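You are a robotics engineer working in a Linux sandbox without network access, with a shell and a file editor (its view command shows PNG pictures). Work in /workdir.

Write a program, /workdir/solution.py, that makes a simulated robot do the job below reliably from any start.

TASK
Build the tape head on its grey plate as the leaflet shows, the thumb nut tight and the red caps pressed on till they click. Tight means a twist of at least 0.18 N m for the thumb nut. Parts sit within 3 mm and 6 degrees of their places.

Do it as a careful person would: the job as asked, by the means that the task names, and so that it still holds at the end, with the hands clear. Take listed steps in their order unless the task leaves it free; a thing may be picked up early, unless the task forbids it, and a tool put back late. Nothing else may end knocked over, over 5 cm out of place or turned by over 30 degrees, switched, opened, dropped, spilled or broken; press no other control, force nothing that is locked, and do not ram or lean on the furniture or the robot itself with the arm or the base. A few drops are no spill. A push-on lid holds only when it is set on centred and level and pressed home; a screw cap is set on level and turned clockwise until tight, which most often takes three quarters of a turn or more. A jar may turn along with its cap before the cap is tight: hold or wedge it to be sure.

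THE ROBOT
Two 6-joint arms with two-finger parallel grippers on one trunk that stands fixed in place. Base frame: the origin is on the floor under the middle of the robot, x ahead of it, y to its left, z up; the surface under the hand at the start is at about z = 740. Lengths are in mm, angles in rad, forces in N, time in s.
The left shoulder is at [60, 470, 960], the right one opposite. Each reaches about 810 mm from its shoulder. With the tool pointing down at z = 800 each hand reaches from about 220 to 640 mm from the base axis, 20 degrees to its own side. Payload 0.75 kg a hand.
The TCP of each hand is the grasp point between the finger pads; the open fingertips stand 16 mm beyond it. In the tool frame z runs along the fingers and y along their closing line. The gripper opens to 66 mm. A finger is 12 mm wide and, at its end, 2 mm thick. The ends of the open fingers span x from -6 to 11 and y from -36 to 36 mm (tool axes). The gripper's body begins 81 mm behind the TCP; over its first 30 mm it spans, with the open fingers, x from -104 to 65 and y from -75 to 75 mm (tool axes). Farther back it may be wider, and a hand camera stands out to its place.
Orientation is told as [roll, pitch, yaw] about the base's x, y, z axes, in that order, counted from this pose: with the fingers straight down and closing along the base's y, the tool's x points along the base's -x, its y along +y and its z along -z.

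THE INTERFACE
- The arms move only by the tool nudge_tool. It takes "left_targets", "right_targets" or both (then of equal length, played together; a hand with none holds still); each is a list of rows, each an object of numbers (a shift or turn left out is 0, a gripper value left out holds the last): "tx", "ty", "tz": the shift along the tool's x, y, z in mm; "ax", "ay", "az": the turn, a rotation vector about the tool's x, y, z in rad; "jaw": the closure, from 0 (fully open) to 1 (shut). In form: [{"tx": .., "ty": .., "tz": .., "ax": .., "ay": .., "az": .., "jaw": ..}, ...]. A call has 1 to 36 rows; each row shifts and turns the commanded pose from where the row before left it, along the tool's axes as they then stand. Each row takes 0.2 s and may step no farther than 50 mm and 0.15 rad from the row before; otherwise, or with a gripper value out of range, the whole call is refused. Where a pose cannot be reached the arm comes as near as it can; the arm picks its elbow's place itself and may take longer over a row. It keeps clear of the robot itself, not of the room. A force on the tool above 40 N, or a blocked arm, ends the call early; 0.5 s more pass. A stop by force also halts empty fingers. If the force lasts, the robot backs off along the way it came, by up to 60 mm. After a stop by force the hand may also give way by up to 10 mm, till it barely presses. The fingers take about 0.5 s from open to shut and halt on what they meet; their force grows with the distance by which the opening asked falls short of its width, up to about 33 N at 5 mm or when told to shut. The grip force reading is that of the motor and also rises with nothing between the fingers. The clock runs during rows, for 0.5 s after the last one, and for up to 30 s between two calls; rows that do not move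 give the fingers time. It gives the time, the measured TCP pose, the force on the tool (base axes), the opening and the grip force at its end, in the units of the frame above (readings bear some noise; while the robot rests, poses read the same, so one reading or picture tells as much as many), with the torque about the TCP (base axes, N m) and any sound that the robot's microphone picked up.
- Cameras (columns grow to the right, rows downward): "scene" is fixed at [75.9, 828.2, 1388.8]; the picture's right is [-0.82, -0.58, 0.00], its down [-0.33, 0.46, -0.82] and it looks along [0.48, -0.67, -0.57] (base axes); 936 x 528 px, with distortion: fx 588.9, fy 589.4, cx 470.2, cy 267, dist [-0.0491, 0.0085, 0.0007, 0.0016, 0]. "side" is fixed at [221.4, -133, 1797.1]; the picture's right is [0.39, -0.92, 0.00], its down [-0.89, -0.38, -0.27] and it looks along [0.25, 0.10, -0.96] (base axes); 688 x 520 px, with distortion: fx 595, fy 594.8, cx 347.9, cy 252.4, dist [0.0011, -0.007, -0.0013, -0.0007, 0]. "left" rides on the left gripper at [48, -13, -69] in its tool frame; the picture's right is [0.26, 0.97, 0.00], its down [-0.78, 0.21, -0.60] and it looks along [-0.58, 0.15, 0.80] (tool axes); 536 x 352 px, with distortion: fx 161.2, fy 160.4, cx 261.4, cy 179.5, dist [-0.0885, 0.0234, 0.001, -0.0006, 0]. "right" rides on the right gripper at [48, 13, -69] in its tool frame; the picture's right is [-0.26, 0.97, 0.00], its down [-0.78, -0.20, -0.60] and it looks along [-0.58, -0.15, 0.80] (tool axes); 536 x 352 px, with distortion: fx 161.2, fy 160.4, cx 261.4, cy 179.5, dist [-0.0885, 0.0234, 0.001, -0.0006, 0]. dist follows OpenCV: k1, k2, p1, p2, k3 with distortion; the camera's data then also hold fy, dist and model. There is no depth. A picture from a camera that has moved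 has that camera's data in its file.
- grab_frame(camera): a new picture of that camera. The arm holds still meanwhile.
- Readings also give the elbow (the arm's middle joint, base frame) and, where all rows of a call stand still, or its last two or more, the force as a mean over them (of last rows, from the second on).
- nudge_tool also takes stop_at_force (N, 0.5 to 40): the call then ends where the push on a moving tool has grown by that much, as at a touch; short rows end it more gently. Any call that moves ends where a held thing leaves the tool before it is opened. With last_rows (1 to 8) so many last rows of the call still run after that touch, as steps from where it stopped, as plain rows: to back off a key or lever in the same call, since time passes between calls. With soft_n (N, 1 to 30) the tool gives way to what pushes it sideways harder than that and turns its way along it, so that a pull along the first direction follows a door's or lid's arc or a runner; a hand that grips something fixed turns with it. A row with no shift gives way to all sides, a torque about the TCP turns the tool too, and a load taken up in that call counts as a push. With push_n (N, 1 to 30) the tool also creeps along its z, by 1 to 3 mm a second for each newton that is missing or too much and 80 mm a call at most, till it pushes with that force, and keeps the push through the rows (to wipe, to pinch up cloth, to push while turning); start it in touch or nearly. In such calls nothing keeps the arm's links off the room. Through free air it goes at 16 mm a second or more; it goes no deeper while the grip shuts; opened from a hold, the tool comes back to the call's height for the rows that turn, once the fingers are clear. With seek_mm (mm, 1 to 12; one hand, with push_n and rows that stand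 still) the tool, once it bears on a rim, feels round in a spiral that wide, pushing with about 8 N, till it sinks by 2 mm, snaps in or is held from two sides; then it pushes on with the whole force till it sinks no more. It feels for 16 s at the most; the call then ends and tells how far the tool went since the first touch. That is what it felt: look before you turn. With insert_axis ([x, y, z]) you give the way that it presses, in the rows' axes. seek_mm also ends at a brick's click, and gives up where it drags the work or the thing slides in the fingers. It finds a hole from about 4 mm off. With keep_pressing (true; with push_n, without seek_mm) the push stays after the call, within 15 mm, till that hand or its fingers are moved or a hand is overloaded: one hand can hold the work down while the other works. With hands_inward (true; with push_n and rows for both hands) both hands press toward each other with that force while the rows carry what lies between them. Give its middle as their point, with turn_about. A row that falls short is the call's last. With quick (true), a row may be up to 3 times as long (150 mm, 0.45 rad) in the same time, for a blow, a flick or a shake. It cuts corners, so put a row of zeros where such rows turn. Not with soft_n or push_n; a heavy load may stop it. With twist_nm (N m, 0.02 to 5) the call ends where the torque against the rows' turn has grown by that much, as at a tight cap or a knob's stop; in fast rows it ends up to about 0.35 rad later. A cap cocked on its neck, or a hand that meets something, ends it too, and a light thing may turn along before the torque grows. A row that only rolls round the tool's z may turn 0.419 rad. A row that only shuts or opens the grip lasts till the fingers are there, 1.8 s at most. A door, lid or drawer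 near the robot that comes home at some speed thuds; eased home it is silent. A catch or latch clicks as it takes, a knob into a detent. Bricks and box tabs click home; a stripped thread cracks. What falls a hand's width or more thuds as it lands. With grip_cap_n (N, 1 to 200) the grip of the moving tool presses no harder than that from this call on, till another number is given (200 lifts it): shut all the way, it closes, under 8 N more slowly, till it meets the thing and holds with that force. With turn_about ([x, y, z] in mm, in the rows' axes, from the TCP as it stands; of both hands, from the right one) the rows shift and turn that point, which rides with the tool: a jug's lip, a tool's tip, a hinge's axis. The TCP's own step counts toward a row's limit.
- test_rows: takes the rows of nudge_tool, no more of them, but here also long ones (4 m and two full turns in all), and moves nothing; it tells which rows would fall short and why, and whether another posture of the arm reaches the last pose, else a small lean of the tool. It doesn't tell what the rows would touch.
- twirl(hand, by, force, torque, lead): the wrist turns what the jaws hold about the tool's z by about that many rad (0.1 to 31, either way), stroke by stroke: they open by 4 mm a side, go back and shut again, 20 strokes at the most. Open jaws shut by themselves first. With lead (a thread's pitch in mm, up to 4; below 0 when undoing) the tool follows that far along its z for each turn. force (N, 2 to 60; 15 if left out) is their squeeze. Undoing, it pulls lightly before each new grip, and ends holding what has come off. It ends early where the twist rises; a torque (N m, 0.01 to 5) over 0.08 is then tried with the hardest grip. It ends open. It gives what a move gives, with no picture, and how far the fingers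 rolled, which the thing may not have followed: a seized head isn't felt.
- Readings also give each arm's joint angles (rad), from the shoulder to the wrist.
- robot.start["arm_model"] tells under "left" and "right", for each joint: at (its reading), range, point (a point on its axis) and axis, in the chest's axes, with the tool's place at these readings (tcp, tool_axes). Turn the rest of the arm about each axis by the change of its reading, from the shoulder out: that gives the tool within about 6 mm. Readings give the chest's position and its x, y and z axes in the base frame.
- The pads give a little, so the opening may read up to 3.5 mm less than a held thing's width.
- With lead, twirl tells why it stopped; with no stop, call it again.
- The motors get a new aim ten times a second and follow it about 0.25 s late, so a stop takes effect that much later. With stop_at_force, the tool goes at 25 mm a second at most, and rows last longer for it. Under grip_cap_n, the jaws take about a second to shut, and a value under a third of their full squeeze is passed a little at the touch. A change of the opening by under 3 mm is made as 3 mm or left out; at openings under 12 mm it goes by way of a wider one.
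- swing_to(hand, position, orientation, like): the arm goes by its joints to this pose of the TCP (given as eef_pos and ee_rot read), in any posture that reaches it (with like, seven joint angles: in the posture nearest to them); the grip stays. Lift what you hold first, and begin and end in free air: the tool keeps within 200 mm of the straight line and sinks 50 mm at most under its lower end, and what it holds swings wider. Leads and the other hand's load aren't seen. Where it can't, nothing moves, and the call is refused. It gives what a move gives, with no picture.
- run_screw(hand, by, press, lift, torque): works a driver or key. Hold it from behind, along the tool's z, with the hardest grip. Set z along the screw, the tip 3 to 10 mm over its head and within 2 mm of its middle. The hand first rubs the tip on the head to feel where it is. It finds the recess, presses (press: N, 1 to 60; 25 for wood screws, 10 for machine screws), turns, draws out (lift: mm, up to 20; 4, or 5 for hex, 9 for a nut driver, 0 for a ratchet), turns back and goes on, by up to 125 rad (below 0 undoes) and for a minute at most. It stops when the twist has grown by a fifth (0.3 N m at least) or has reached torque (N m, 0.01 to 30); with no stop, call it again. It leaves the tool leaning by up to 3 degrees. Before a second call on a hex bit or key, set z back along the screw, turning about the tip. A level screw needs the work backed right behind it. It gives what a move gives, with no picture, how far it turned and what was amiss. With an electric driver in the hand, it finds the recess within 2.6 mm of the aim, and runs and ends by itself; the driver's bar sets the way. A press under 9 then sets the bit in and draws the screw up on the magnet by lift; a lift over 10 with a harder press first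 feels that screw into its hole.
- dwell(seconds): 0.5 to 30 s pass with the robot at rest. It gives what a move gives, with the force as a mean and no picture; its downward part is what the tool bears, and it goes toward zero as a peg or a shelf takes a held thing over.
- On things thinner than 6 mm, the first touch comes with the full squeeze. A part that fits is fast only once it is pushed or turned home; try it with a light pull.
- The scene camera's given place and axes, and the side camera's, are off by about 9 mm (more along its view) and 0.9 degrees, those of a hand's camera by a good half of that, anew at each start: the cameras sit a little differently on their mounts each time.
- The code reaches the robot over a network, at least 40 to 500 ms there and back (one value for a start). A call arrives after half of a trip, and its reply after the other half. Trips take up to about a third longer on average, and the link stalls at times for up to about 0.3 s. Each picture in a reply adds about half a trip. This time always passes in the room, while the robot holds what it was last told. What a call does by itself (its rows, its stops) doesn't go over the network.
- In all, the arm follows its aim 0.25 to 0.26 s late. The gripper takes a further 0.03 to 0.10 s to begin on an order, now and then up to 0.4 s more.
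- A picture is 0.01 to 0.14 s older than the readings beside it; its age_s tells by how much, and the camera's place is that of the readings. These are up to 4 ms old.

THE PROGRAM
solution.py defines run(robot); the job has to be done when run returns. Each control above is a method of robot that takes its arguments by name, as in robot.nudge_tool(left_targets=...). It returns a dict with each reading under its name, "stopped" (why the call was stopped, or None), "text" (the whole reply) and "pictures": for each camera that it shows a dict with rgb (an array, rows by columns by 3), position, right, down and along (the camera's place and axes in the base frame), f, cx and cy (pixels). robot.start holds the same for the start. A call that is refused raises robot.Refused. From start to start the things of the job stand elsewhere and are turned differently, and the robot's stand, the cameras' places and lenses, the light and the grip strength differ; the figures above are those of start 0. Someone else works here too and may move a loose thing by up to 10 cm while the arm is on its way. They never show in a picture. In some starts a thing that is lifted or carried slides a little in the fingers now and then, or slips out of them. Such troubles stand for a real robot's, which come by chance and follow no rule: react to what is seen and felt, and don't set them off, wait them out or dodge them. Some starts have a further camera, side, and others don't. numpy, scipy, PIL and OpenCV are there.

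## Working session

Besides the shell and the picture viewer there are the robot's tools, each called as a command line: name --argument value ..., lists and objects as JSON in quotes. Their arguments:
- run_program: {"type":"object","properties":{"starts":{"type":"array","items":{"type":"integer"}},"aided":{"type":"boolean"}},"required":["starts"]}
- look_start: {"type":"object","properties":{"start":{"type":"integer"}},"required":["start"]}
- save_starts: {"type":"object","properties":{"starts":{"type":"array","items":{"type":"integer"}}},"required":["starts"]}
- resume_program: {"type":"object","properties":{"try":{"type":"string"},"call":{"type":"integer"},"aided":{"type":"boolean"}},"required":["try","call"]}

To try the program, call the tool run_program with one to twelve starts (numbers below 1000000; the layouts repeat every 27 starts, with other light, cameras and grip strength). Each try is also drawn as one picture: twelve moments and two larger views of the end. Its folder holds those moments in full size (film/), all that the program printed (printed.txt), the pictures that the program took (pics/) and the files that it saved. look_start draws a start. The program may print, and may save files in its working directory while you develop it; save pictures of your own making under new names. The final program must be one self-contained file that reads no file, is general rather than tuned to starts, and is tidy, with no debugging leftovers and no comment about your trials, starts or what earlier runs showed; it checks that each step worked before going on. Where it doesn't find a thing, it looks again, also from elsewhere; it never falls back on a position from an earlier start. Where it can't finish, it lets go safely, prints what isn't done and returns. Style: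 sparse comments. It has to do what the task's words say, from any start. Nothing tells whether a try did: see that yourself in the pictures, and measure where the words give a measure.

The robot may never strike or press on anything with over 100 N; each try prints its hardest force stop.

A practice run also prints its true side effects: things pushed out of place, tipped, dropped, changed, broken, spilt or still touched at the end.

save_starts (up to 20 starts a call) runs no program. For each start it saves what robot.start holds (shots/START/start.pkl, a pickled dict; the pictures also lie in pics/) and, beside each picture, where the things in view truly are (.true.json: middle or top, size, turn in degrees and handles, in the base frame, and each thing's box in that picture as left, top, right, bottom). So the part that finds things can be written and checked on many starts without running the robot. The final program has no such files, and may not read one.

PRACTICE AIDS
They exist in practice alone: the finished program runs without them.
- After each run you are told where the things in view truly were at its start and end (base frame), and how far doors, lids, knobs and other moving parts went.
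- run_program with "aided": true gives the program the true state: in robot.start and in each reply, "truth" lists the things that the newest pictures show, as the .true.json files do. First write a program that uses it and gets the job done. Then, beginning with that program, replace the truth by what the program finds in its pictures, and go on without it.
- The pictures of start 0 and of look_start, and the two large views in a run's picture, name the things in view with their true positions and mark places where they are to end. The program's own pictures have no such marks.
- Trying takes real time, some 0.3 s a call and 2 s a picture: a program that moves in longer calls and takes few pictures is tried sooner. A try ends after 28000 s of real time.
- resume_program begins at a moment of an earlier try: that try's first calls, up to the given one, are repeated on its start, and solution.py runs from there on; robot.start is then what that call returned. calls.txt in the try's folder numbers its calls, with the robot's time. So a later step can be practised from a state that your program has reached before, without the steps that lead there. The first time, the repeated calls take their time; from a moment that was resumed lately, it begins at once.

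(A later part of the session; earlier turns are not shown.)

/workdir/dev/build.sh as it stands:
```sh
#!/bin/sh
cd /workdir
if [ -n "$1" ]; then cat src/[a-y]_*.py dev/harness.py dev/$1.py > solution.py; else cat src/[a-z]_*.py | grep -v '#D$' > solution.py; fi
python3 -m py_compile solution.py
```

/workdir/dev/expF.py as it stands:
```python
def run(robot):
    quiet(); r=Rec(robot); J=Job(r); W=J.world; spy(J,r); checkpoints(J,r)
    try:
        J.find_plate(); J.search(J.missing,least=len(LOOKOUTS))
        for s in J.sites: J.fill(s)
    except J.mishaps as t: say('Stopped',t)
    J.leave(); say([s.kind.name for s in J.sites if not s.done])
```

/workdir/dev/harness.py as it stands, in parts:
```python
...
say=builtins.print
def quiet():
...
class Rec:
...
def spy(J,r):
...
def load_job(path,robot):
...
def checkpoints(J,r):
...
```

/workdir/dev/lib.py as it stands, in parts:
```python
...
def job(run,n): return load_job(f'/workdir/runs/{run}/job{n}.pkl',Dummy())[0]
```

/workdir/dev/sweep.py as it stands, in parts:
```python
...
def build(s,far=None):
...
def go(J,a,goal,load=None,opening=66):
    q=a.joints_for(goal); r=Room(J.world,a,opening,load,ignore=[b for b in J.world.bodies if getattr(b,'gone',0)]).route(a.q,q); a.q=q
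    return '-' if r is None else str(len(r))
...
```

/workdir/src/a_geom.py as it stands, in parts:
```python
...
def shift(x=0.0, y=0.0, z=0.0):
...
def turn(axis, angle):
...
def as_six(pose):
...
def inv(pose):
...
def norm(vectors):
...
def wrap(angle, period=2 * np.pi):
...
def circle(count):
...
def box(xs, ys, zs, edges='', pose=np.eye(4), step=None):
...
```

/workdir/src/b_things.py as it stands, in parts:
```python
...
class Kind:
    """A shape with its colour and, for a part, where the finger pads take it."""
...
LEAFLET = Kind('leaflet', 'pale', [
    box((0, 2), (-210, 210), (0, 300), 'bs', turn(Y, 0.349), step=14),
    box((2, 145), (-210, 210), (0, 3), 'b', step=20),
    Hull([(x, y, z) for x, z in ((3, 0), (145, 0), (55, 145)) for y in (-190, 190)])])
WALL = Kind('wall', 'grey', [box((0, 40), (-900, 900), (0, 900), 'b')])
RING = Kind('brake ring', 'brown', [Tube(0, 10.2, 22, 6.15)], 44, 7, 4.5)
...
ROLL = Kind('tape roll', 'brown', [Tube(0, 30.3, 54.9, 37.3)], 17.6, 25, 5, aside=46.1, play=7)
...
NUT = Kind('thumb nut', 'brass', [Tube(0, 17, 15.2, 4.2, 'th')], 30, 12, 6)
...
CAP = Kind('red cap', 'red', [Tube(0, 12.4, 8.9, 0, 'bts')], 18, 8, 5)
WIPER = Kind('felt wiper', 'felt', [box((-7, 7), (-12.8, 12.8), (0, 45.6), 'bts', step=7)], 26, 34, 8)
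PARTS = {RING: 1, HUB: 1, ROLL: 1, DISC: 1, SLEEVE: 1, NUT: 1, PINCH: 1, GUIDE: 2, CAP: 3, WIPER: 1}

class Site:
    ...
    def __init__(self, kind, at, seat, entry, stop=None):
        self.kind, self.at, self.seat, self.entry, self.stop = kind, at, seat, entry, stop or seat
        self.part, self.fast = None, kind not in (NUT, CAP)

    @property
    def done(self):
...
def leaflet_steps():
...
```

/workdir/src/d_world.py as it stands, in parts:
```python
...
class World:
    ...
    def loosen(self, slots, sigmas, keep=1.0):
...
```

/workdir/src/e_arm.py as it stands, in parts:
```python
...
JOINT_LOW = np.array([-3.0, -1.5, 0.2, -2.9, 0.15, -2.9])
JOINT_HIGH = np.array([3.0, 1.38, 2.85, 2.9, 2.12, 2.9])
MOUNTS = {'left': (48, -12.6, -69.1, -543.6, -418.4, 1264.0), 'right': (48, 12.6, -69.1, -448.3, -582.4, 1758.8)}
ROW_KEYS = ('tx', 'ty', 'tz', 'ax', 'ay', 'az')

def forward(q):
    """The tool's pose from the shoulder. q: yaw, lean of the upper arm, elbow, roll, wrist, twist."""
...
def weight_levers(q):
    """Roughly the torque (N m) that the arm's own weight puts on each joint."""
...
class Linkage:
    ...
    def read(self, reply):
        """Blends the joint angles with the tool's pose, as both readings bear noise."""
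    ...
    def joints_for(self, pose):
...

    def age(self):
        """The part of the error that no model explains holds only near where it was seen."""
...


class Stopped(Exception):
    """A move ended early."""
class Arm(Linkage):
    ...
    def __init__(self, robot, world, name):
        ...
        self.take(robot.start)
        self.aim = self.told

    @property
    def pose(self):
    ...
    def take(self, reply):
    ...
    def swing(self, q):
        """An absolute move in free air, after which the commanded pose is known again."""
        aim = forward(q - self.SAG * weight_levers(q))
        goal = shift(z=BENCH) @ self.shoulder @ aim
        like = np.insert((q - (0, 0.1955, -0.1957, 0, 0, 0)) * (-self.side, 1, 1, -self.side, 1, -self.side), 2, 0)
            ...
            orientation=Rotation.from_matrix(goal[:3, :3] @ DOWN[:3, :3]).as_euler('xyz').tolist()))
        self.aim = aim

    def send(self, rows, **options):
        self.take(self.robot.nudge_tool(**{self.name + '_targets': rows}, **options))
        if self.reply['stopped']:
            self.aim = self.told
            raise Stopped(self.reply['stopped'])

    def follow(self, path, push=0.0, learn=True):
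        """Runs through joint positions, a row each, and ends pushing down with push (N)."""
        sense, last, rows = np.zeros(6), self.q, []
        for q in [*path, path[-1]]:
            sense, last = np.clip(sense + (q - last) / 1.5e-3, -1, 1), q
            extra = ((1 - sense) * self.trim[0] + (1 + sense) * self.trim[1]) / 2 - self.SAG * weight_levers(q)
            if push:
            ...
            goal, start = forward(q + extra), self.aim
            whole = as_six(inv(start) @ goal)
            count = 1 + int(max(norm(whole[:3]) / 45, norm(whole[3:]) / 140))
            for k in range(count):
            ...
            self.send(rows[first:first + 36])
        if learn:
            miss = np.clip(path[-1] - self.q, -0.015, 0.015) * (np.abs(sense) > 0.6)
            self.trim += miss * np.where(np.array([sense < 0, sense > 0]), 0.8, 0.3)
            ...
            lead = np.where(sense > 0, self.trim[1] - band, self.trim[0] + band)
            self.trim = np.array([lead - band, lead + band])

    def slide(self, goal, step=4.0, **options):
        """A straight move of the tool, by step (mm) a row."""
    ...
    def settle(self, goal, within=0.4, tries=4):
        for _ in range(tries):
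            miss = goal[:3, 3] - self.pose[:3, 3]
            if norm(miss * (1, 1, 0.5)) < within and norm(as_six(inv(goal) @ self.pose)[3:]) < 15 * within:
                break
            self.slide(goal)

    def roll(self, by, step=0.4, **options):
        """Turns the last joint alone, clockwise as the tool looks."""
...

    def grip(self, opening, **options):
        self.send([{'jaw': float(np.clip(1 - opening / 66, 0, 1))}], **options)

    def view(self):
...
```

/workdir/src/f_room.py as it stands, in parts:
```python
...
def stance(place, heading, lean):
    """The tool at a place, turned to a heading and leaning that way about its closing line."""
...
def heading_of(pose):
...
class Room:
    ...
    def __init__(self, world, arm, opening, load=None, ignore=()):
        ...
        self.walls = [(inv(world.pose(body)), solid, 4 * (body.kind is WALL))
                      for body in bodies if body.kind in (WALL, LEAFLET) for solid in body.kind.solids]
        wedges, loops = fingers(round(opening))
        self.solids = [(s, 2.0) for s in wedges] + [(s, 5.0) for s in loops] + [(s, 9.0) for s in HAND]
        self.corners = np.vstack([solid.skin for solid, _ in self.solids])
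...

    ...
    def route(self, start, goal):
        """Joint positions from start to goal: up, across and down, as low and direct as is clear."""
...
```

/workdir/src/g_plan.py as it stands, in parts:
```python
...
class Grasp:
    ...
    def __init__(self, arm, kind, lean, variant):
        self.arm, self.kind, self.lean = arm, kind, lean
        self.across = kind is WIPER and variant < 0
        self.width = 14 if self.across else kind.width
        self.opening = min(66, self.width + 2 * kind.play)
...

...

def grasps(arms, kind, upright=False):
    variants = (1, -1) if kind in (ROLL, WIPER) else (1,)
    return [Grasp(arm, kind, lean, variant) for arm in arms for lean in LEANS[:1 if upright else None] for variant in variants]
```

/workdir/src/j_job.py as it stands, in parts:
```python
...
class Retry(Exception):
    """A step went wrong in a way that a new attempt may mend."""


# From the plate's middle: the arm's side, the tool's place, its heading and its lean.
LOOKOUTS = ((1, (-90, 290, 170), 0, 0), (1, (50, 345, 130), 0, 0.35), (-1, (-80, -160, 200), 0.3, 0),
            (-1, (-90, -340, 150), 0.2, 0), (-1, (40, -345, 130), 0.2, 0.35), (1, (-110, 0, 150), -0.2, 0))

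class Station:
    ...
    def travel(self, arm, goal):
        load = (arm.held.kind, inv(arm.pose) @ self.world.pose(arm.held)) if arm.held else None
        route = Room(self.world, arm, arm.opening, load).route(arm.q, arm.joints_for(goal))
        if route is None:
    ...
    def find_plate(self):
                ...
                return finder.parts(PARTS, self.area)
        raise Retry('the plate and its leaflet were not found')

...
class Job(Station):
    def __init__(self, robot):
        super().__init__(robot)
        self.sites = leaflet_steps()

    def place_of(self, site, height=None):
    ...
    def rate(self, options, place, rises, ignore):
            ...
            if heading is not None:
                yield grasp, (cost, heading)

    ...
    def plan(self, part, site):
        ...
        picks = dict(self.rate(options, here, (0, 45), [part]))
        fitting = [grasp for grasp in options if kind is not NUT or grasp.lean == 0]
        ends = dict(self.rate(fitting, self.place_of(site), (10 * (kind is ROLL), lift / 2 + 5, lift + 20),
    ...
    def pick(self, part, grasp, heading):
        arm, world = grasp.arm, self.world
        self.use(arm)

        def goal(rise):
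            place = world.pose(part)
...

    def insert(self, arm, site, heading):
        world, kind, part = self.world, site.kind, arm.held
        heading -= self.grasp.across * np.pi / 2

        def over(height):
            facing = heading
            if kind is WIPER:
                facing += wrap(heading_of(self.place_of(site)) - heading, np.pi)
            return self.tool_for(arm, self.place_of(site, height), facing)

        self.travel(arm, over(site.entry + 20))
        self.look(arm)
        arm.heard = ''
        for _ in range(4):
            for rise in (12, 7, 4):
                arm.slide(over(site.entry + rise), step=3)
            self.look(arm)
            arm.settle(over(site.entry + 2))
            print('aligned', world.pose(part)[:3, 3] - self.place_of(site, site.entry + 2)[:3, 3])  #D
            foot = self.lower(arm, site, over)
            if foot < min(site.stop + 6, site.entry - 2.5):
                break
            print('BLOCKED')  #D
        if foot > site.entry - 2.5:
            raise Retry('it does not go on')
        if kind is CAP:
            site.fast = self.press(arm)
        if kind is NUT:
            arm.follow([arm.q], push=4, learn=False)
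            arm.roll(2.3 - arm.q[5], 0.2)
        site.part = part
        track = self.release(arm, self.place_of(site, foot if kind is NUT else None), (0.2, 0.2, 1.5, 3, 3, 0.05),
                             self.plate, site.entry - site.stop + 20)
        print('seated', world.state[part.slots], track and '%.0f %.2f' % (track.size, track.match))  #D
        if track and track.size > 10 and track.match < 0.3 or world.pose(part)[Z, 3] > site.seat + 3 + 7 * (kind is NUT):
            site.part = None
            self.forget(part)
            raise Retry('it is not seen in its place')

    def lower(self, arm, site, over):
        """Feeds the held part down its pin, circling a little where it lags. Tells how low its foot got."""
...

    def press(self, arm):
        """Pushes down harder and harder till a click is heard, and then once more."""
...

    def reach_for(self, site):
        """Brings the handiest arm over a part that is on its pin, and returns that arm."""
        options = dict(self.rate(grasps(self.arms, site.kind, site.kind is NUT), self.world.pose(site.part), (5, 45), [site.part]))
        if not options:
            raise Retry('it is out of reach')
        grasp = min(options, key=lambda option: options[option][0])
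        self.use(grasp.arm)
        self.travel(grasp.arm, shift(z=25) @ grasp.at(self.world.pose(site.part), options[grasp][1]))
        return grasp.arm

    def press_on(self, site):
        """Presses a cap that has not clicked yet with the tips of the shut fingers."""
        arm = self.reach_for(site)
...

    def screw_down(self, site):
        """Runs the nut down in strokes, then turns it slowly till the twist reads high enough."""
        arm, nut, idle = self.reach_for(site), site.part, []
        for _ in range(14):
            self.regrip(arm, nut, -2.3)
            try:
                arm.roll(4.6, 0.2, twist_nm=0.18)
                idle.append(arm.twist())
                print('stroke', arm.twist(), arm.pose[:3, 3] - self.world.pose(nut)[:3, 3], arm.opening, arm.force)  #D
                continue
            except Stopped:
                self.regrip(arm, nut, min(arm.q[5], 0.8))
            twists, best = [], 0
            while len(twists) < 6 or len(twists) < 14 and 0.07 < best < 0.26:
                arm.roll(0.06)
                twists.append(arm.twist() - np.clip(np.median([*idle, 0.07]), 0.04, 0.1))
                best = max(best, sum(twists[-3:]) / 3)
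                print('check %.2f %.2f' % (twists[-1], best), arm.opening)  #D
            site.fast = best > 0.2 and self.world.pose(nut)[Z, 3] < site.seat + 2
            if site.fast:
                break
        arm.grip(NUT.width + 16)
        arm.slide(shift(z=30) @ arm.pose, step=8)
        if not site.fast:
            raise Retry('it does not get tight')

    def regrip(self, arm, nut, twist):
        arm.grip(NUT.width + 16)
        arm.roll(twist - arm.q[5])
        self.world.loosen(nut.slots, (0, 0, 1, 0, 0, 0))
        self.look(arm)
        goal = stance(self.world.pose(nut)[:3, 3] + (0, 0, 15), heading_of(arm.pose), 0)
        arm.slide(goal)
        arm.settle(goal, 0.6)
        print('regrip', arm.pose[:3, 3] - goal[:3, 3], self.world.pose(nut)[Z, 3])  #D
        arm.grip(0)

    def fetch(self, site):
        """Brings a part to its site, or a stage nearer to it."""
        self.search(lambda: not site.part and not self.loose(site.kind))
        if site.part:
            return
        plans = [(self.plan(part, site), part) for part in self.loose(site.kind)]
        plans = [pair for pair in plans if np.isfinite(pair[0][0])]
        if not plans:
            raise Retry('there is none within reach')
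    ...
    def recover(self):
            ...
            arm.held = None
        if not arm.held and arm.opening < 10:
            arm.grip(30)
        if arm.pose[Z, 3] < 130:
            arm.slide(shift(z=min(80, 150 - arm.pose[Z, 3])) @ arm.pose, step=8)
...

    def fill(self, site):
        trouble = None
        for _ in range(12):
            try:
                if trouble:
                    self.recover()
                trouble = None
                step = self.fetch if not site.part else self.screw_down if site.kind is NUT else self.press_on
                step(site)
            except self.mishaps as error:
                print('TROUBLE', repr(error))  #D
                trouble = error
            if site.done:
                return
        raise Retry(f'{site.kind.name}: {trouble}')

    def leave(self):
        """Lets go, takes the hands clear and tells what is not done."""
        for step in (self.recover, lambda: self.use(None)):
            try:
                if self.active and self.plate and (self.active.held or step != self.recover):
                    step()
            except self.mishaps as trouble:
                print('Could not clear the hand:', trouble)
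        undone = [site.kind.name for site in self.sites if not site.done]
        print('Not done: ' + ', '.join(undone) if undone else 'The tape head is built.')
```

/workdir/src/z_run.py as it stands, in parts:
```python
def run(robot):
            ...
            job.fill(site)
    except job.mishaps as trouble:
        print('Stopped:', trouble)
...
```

```bash
cd /workdir && cp -r src /tmp/src_017 && python3 - <<'E'
import re
def sub(f,a,b,n=1):
    s=open(f).read(); assert s.count(a)>=1,(f,a); open(f,'w').write(s.replace(a,b) if n==0 else s.replace(a,b,n))
f='src/e_arm.py'
sub(f,'''    def age(self):''','''    def reachable(self, pose):
        """The pose, tilted about the TCP as far as it takes to keep the elbow from straightening."""
        outward = np.arctan2(*(pose[:2, 3] - self.shoulder[:2, 3])[::-1])
        frame = shift(*pose[:3, 3]) @ turn(Z, outward)
        for tilt in np.arange(0, 0.3, 0.005):
            tilted = frame @ turn(Y, -tilt) @ inv(frame) @ pose
            if self.joints_for(tilted)[2] > LEAST_ELBOW:
                break
        return tilted

    def age(self):''')
sub(f,'''JOINT_HIGH = np.array([3.0, 1.38, 2.85, 2.9, 2.12, 2.9])
''','''JOINT_HIGH = np.array([3.0, 1.38, 2.85, 2.9, 2.12, 2.9])
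LEAST_ELBOW = 0.35
''')
sub(f,'''        self.aim = self.told

    @property''','''        self.aim, self.adrift, self.shut = self.told, False, False

    @property''')
sub(f,'''        """An absolute move in free air, after which the commanded pose is known again."""
        aim = forward(q - self.SAG * weight_levers(q))
''','''        """An absolute move, after which the commanded pose is known again."""
        aim, self.adrift = forward(q - self.SAG * weight_levers(q)), False
''')
sub(f,'''        self.aim = aim

    def send(self, rows, **options):
        self.take(self.robot.nudge_tool(**{self.name + '_targets': rows}, **options))
        if self.reply['stopped']:
            self.aim = self.told
            raise Stopped(self.reply['stopped'])
''','''        self.aim = aim
        self.check()

    def send(self, rows, **options):
        self.take(self.robot.nudge_tool(**{self.name + '_targets': rows}, **options))
        self.check()

    def check(self):
        """A stop, or a row that falls short, leaves the commanded pose known only roughly."""
        if self.reply['stopped'] or 'out of reach' in self.reply['text']:
            self.aim, self.adrift = self.told, True
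        if self.reply['stopped']:
            raise Stopped(self.reply['stopped'])
''')
sub(f,'''        sense, last, rows = np.zeros(6), self.q, []
''','''        if self.adrift:
            self.swing(self.q)
        sense, last, rows = np.zeros(6), self.q, []
''')
sub(f,"        if learn:\n","        if learn and not self.adrift:\n")
sub(f,"            self.trim = np.array([lead - band, lead + band])","            self.trim = np.clip([lead - band, lead + band], -0.04, 0.04)")
sub(f,"        whole = as_six(inv(start) @ goal)\n        count = 1 + int(max(norm(whole[:3]), norm","        whole = as_six(inv(start) @ self.reachable(goal))\n        count = 1 + int(max(norm(whole[:3]), norm")
sub(f,'''        for _ in range(tries):
            miss = goal[:3, 3] - self.pose[:3, 3]
            if norm(miss * (1, 1, 0.5)) < within and norm(as_six(inv(goal) @ self.pose)[3:]) < 15 * within:
                break
            self.slide(goal)
''','''        def miss():
            return norm((goal[:3, 3] - self.pose[:3, 3]) * (1, 1, 0.5))

        goal = self.reachable(goal)
        for _ in range(tries):
            if miss() < within and norm(as_six(inv(goal) @ self.pose)[3:]) < 15 * within:
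                break
            self.slide(goal)
        if miss() > 3:
            raise Stopped('the hand does not get to its place')
''')
sub(f,'''    def grip(self, opening, **options):
        self.send([{'jaw': float(np.clip(1 - opening / 66, 0, 1))}], **options)
''','''    def grip(self, opening):
        self.shut = opening == 0
        self.send([{'jaw': float(np.clip(1 - opening / 66, 0, 1))}])
''')
f='src/b_things.py'
sub(f,"WALL = Kind(","ROBOT_BASE = box((-200, 165), (-298, 298), (-100, 65))\nWALL = Kind(")
sub(f,'''        self.part, self.fast = None, kind not in (NUT, CAP)
''','''        self.caught = entry - min(6, (entry - self.stop) / 2)
        self.part, self.fast = None, kind not in (NUT, CAP)
''')
f='src/f_room.py'
sub(f,'''                      for body in bodies if body.kind in (WALL, LEAFLET) for solid in body.kind.solids]
''','''                      for body in bodies if body.kind in (WALL, LEAFLET) for solid in body.kind.solids]
        self.walls.append((np.eye(4), ROBOT_BASE, 15))
''')
f='src/g_plan.py'
sub(f,'''def grasps(arms, kind, upright=False):
    variants = (1, -1) if kind in (ROLL, WIPER) else (1,)
    return [Grasp(arm, kind, lean, variant) for arm in arms for lean in LEANS[:1 if upright else None] for variant in variants]
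''','''def grasps(arms, kind):
    variants = (1, -1) if kind in (ROLL, WIPER) else (1,)
    return [Grasp(arm, kind, lean, variant) for arm in arms for lean in LEANS for variant in variants]
''')
sub(f,'''        self.across = kind is WIPER and variant < 0
''','''        self.across, self.may_fit = kind is WIPER and variant < 0, kind is not NUT or lean < 0.2
''')
f='src/j_job.py'
sub(f,"route(arm.q, arm.joints_for(goal))","route(arm.q, arm.joints_for(arm.reachable(goal)))")
sub(f,'''        self.sites = leaflet_steps()
''','''        self.sites, self.tried = leaflet_steps(), []
''')
sub(f,"                yield grasp, (cost, heading)","                yield grasp, (cost + 0.3 * self.tried.count((grasp.arm, grasp.lean)), heading)")
sub(f,"fitting = [grasp for grasp in options if kind is not NUT or grasp.lean == 0]","fitting = [grasp for grasp in options if grasp.may_fit]")
sub(f,'''        arm, world = grasp.arm, self.world
        self.use(arm)
''','''        arm, world = grasp.arm, self.world
        self.tried.append((arm, grasp.lean))
        self.use(arm)
''')
s=open(f).read()
a=s.index("    def insert(self"); b=s.index("    def press(self")
s=s[:a]+'''    def insert(self, arm, site, heading):
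        world, kind, part = self.world, site.kind, arm.held
        heading -= self.grasp.across * np.pi / 2

        def over(height, turned=0.0):
            facing = heading - turned
            if kind is WIPER:
                facing += wrap(heading_of(self.place_of(site)) - heading, np.pi)
            return self.tool_for(arm, self.place_of(site, height), facing)

        self.travel(arm, over(site.entry + 20))
        self.look(arm)
        arm.heard = ''
        for _ in range(4):
            for rise in (12, 7, 4):
                arm.slide(over(site.entry + rise), step=3)
            self.look(arm)
            arm.settle(over(site.entry + 2))
            print('aligned', world.pose(part)[:3, 3] - self.place_of(site, site.entry + 2)[:3, 3])  #D
            foot = self.lower(arm, site, over)
            world.loosen(self.plate.slots, (0.4, 0.4, 0, 0, 0, 3))
            if foot < site.caught:
                break
            print('BLOCKED')  #D
        else:
            raise Retry('it does not go on')
        if kind is CAP:
            site.fast = self.press(arm)
        elif kind is NUT:
            arm.follow([arm.joints_for(arm.reachable(over(foot, turned))) for turned in np.arange(9) / 8], push=4, learn=False)
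        elif foot > site.stop + 4:
            print('EARLY', foot)  #D
            arm.follow([arm.q], learn=False)
        site.part = part
        track = self.release(arm, self.place_of(site, foot if kind is NUT else None), (0.2, 0.2, 1.5, 3, 3, 0.05),
                             self.plate, site.entry + 20 - foot)
        print('seated', world.state[part.slots], track and '%.0f %.2f' % (track.size, track.match))  #D
        if track and track.size > 10 and track.match < 0.3 or world.pose(part)[Z, 3] > site.seat + 3 + 7 * (kind is NUT):
            site.part = None
            self.forget(part)
            raise Retry('it is not seen in its place')

    def lower(self, arm, site, over):
        """Feeds the held part down its pin, circling a little where it catches. Tells how low its foot got."""
        def foot():
            return self.world.pose(arm.held)[Z, 3]

        def lags(height):
            return foot() > max(height, site.stop) + (2.8 if foot() > site.caught else 4.5)

        heights = site.entry - np.array([1, 4, 8, 13, 19, 25, 32, 39, 46, 53, 60, 67, 74])
        for height in [*heights[heights > site.stop + 2], site.stop, site.stop - 1.5]:
            arm.slide(over(height), step=3, learn=False)
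            print(height, np.r_[self.world.pose(arm.held)[:3, 3] - self.place_of(site, height)[:3, 3]], arm.force)  #D
            if lags(height):
                level = foot() - 1.5
                arm.follow([arm.joints_for(shift(*1.5 * point) @ over(level)) for point in [*circle(8), np.zeros(3)]], learn=False)
                level = max(height, min(level - 4.5, foot() - 3))
                arm.slide(over(level), step=3, learn=False)
                print('WIGGLE')  #D
                print(height, np.r_[self.world.pose(arm.held)[:3, 3] - self.place_of(site, height)[:3, 3]], arm.force)  #D
                if lags(level):
                    break
        return foot()

'''+s[b:]
a=s.index("    def reach_for(self"); b=s.index("    def press_on(self")
s=s[:a]+'''    def reach_for(self, site):
        """Brings the handiest arm over a part that is on its pin, and returns that arm."""
        fitting = [grasp for grasp in grasps(self.arms, site.kind) if grasp.may_fit]
        options = dict(self.rate(fitting, self.world.pose(site.part), (5, 25), [site.part]))
        if not options:
            raise Retry('it is out of reach')
        grasp = min(options, key=lambda option: options[option][0])
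        self.use(grasp.arm)
        self.travel(grasp.arm, shift(z=25) @ grasp.at(self.world.pose(site.part), options[grasp][1]))
        return grasp.arm

'''+s[b:]
a=s.index("    def screw_down(self"); b=s.index("    def fetch(self")
s=s[:a]+'''    def screw_down(self, site):
        """Runs the nut down in strokes till it resists, then makes sure of the twist."""
        arm, nut, idle = self.reach_for(site), site.part, [0.07]
        for _ in range(14):
            self.regrip(arm, nut, -2.3)
            try:
                arm.roll(4.6, 0.2, twist_nm=0.18)
                print('stroke', arm.twist(), arm.pose[:3, 3] - self.world.pose(nut)[:3, 3], arm.opening, arm.force)  #D
                if arm.twist() < 0.2:
                    idle.append(arm.twist())
                    continue
            except Stopped:
                self.world.loosen(self.plate.slots, (1, 1, 0, 0, 0, 8))
            self.regrip(arm, nut, min(arm.q[5], 0.8))
            twist = self.tighten(arm, np.clip(np.median(idle), 0.04, 0.1))
            site.fast = twist > NUT_TWIST + 0.03 and self.world.pose(nut)[Z, 3] < site.seat + 2
            if site.fast:
                break
        arm.grip(NUT.width + 16)
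        arm.slide(shift(z=30) @ arm.pose, step=8)
        if not site.fast:
            raise Retry('it does not get tight')

    def regrip(self, arm, nut, twist):
        arm.grip(NUT.width + 16)
        arm.roll(twist - arm.q[5])
        self.world.loosen(nut.slots, (0, 0, 1, 0, 0, 0))
        self.look(arm)
        goal = stance(self.world.pose(nut)[:3, 3] + (0, 0, 15), heading_of(arm.pose), 0)
        arm.slide(goal)
        arm.settle(goal, 0.6)
        print('regrip', arm.pose[:3, 3] - goal[:3, 3], self.world.pose(nut)[Z, 3], as_six(inv(goal) @ arm.pose)[3:], arm.q[2])  #D
        arm.grip(0)

    def tighten(self, arm, friction):
        """Turns in small steps, and returns the highest mean twist of three steps in a row."""
        twists, best, arm.adrift = [], 0, True
        for count in range(14):
            arm.roll(0.06)
            twists.append(arm.twist() - friction)
            best = max(best, sum(twists[-3:]) / 3)
            print('check %.2f %.2f' % (twists[-1], best), arm.opening)  #D
            if arm.opening < NUT.width - 4 or count > 2 and best > NUT_TWIST + 0.09 or count > 5 and best < 0.07:
                break
        return best

'''+s[b:]
s=s.replace('''        if site.part:
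            return
        plans =''','''        if site.part:
            return
        if not self.loose(site.kind):
            raise Lost(f'no {site.kind.name} is to be seen')
        plans =''')
s=s.replace('''        if not arm.held and arm.opening < 10:
            arm.grip(30)
''','''        if arm.shut and not arm.held:
            arm.grip(max(30, arm.opening + 16))
        self.world.loosen(self.plate.slots, (2, 2, 0, 0, 0, 12))
''')
a=s.index("    def fill(self")
s=s[:a]+'''    def fill(self, site):
        trouble, self.tried = None, []
        for _ in range(12):
            try:
                if trouble:
                    self.recover()
                trouble = None
                step = self.fetch if not site.part else self.screw_down if site.kind is NUT else self.press_on
                step(site)
            except self.mishaps as error:
                print('TROUBLE', repr(error))  #D
                trouble = error
            if site.done and not trouble:
                return
        raise Lost(f'{site.kind.name}: {trouble}')

    def leave(self):
        """Lets go, takes the hands clear and tells what is not done."""
        for _ in range(3):
            try:
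                if self.leaflet:
                    self.recover()
                self.use(None)
                break
            except self.mishaps as trouble:
                print('Could not clear the hand:', trouble)
        undone = [site.kind.name for site in self.sites if not site.done]
        print('Not done: ' + ', '.join(undone) if undone else 'The tape head is built.')
'''
s=s.replace('''                trouble = None
                step = self.fetch if not site.part else self.screw_down if site.kind is NUT else self.press_on
                step(site)
''','''                trouble = None
                if not site.done:
                    step = self.fetch if not site.part else self.screw_down if site.kind is NUT else self.press_on
                    step(site)
''')
s=s.replace('''    """A step went wrong in a way that a new attempt may mend."""
''','''    """A step went wrong in a way that a new attempt may mend."""


class Lost(Exception):
    """The job cannot go on."""
''')
s=s.replace("raise Retry('the plate and its leaflet were not found')","raise Lost('the plate and its leaflet were not found')")
open(f,'w').write(s)
sub('src/b_things.py',"PARTS = {","NUT_TWIST = 0.18\nPARTS = {")
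sub('src/z_run.py',"except job.mishaps as trouble","except (Lost, *job.mishaps) as trouble")
sub('dev/expF.py',"except J.mishaps as t","except (Lost,*J.mishaps) as t")
E
sed -i 's/^    return U(open(path,.rb.)).load()/    J,e=U(open(path,"rb")).load()\n    J.__dict__.setdefault("tried",[])\n    for a in J.arms: a.__dict__.setdefault("adrift",False); a.__dict__.setdefault("shut",False)\n    for s in J.sites: s.caught=s.entry-min(6,(s.entry-s.stop)\/2)\n    return J,e/' dev/harness.py
cd dev && sed -i 's/q=a.joints_for(goal); r=Room/q=a.joints_for(a.reachable(goal)); r=Room/' sweep.py && (python3 sweep.py "range(0,27,2)" > /tmp/s1.txt 2>&1 & python3 sweep.py "range(1,27,2)" > /tmp/s2.txt 2>&1; wait; sort -n /tmp/s1.txt /tmp/s2.txt | cut -c1-220)
```

```text
0 [535.  78.] roller:3.3r0.3R[13,10]
1 [435.  78.] 
2 [535.  78.] disc:4.0r0.7R[23,28,35] roller:3.2r0.0R[23,20,16]
3 [485. 128.] 
4 [435.  78.] 
5 [435.  78.] ring:3.6l0.7[24,36] sleeve:3.3r0.7[26,25]
6 [435.  78.] 
7 [435.  78.] 
8 [435.  78.] 
9 [435.  78.] 
10 [435.  78.] ring:4.0l0.45[23,38]
11 no plate
12 [435.  78.] 
13 [485.  78.] 
14 [435.  78.] 
15 [435.  78.] 
16 [435.  78.] 
17 [435.  78.] 
18 [485.  78.] 
19 [435.  78.] nut:3.5r0.7R[28,22]
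20 no plate
21 [435.  78.] 
22 [485.  78.] 
23 [435.  78.] 
24 [485. 178.] 
25 [435.  78.] 
26 [485. 128.] 
```

```bash
cd /workdir && cat > dev/res.sh <<'E'
#!/bin/sh
# res.sh RUN N LAST 'extra code'
cd /workdir; cat > dev/expR.py <<F
N0=$2
def run(robot):
    quiet(); r=Rec(robot); J,_=load_job('/workdir/runs/$1/job$2.pkl',r); W=J.world; L,R=J.arms; spy(J,r); checkpoints(J,r)
    $4
    try:
        for s in J.sites[:$3]:
            if not s.done: J.fill(s)
    except (Lost,*J.mishaps) as t: say('Stopped',t)
    J.leave(); say([s.kind.name for s in J.sites if not s.done])
F
sh dev/build.sh expR
E
cat > dev/nut.py <<'E'
import sys
for run in sys.argv[1:]:
    o=[]
    for l in open(f'/workdir/runs/{run}/debug.txt'):
        w=l.replace('[',' ').replace(']',' ').split()
        if not w: continue
        if w[0]=='regrip': o.append('| R(%.1f,%.1f)z%.0f'%(float(w[1]),float(w[2]),float(w[4]))+(' t%.0f e%.2f'%((float(w[5])**2+float(w[6])**2)**.5,float(w[8])) if len(w)>8 else ''))
        elif w[0]=='stroke': o.append('S%.2f(%.1f,%.1f,%.0f)w%.0f'%tuple(map(float,w[1:6])))
        elif w[0]=='check': o.append(w[1]+('/'+w[3] if float(w[3])<27.5 else ''))
        elif 'torque grew' in l: o.append('STOP'+w[5])
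        elif 'stopped in' in l or 'out of reach' in l or w[0]=='TROUBLE': o.append('!'+l[-70:].strip())
    print(run,' '.join(o)[:1300])
E
sh dev/res.sh 017_start0 248 7 "globals()['LEAST_ELBOW']=0.62"
```

```text
(no output)
```

resume_program --try "017_start0" --call 248 --aided true

```text
start 0: the program ran to its end; ended at 653 s after 174 calls; force stops 0; side effects: none; picture: runs/019_start0/film.png
truly, at the start (base frame, mm): brake ring middle [561.0, 268.0, 745.0], turned -90.0 degrees; reel hub middle [437.0, 324.0, 757.0], turned -109.0 degrees; amber tape roll middle [586.0, 497.0, 755.0], turned -124.0 degrees; clamp disc middle [684.0, -219.0, 748.0], turned 98.0 degrees; spacer sleeve middle [601.0, -336.0, 746.0], turned -180.0 degrees; guide roller middle [571.0, -93.0, 759.0], turned 84.0 degrees; pinch roller middle [531.0, -148.0, 759.0], turned 178.0 degrees; guide roller middle [485.0, -94.0, 759.0], turned -107.0 degrees; felt wiper middle [476.0, -191.0, 763.0], turned -97.0 degrees; thumb nut middle [476.0, -243.0, 748.0], turned -36.0 degrees; retaining cap middle [402.0, 121.0, 747.0], turned -125.0 degrees; retaining cap middle [416.0, -49.0, 747.0], turned -33.0 degrees; retaining cap middle [655.0, -301.0, 747.0], turned -97.0 degrees; red plug middle [319.0, -434.0, 746.0], turned -90.0 degrees; red lead middle [433.0, -450.0, 743.0]; red plug middle [319.0, -466.0, 746.0], turned -90.0 degrees
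truly, at the end (base frame, mm): brake ring middle [535.0, 138.0, 759.0], turned -104.0 degrees; reel hub middle [535.0, 138.0, 781.0], turned -157.0 degrees; amber tape roll middle [535.0, 137.0, 783.0], turned -160.0 degrees; clamp disc middle [535.0, 138.0, 806.0], turned 88.0 degrees; spacer sleeve middle [535.0, 138.0, 820.0], turned -129.0 degrees; guide roller middle [571.0, -93.0, 759.0], turned 84.0 degrees; pinch roller middle [499.0, 26.0, 783.0], turned 158.0 degrees; guide roller middle [485.0, -94.0, 759.0], turned -107.0 degrees; felt wiper middle [476.0, -191.0, 763.0], turned -97.0 degrees; thumb nut middle [535.0, 138.0, 834.0], turned -33.0 degrees; retaining cap middle [402.0, 121.0, 747.0], turned -125.0 degrees; retaining cap middle [416.0, -49.0, 747.0], turned -33.0 degrees; retaining cap middle [655.0, -301.0, 747.0], turned -97.0 degrees; red plug middle [319.0, -434.0, 746.0], turned -90.0 degrees; red plug middle [319.0, -466.0, 746.0], turned -90.0 degrees; purple plug middle [319.0, -499.0, 746.0], turned -90.0 degrees
['guide roller', 'guide roller', 'red cap', 'red cap', 'red cap', 'felt wiper']
```

```bash
cd /workdir/dev && python3 nut.py 019_start0; python3 ins.py 019_start0; grep -c swing ../runs/019_start0/calls.txt
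```

```text
019_start0 | R(-0.2,0.1)z93 t88 e0.62 S0.05(-0.2,-0.3,14)w28 | R(-0.1,0.3)z92 t95 e0.63 S0.04(-0.0,0.0,14)w28 | R(-0.1,0.5)z91 t90 e0.62 S0.06(-0.6,-0.2,12)w28 | R(-0.3,0.0)z91 t88 e0.62 S0.04(0.3,0.3,15)w28 | R(-0.2,0.0)z90 t95 e0.63 S0.03(-0.2,0.1,13)w28 | R(-0.4,0.1)z89 t88 e0.62 S0.02(0.1,-0.1,13)w28 | R(0.1,0.1)z88 t91 e0.62 S0.05(-0.0,0.1,13)w28 | R(-0.4,0.3)z87 t88 e0.63 STOP21 | R(1.4,-1.1)z86 t96 e0.62 0.25 0.30 0.38 0.26

== 019_start0
 nut r 0.15 
 nut l 0.15 A = 37 0.81 
 roller r 0.45 A 57:0.4/3 51:0.6/4 45:0.6/5 WIGG 38:0.6/4 31:0.6/5 WIGG 31:0.6/6 = 93 0.97 4
```

```bash
cd /workdir && sh dev/build.sh expF
```

```text
(no output)
```

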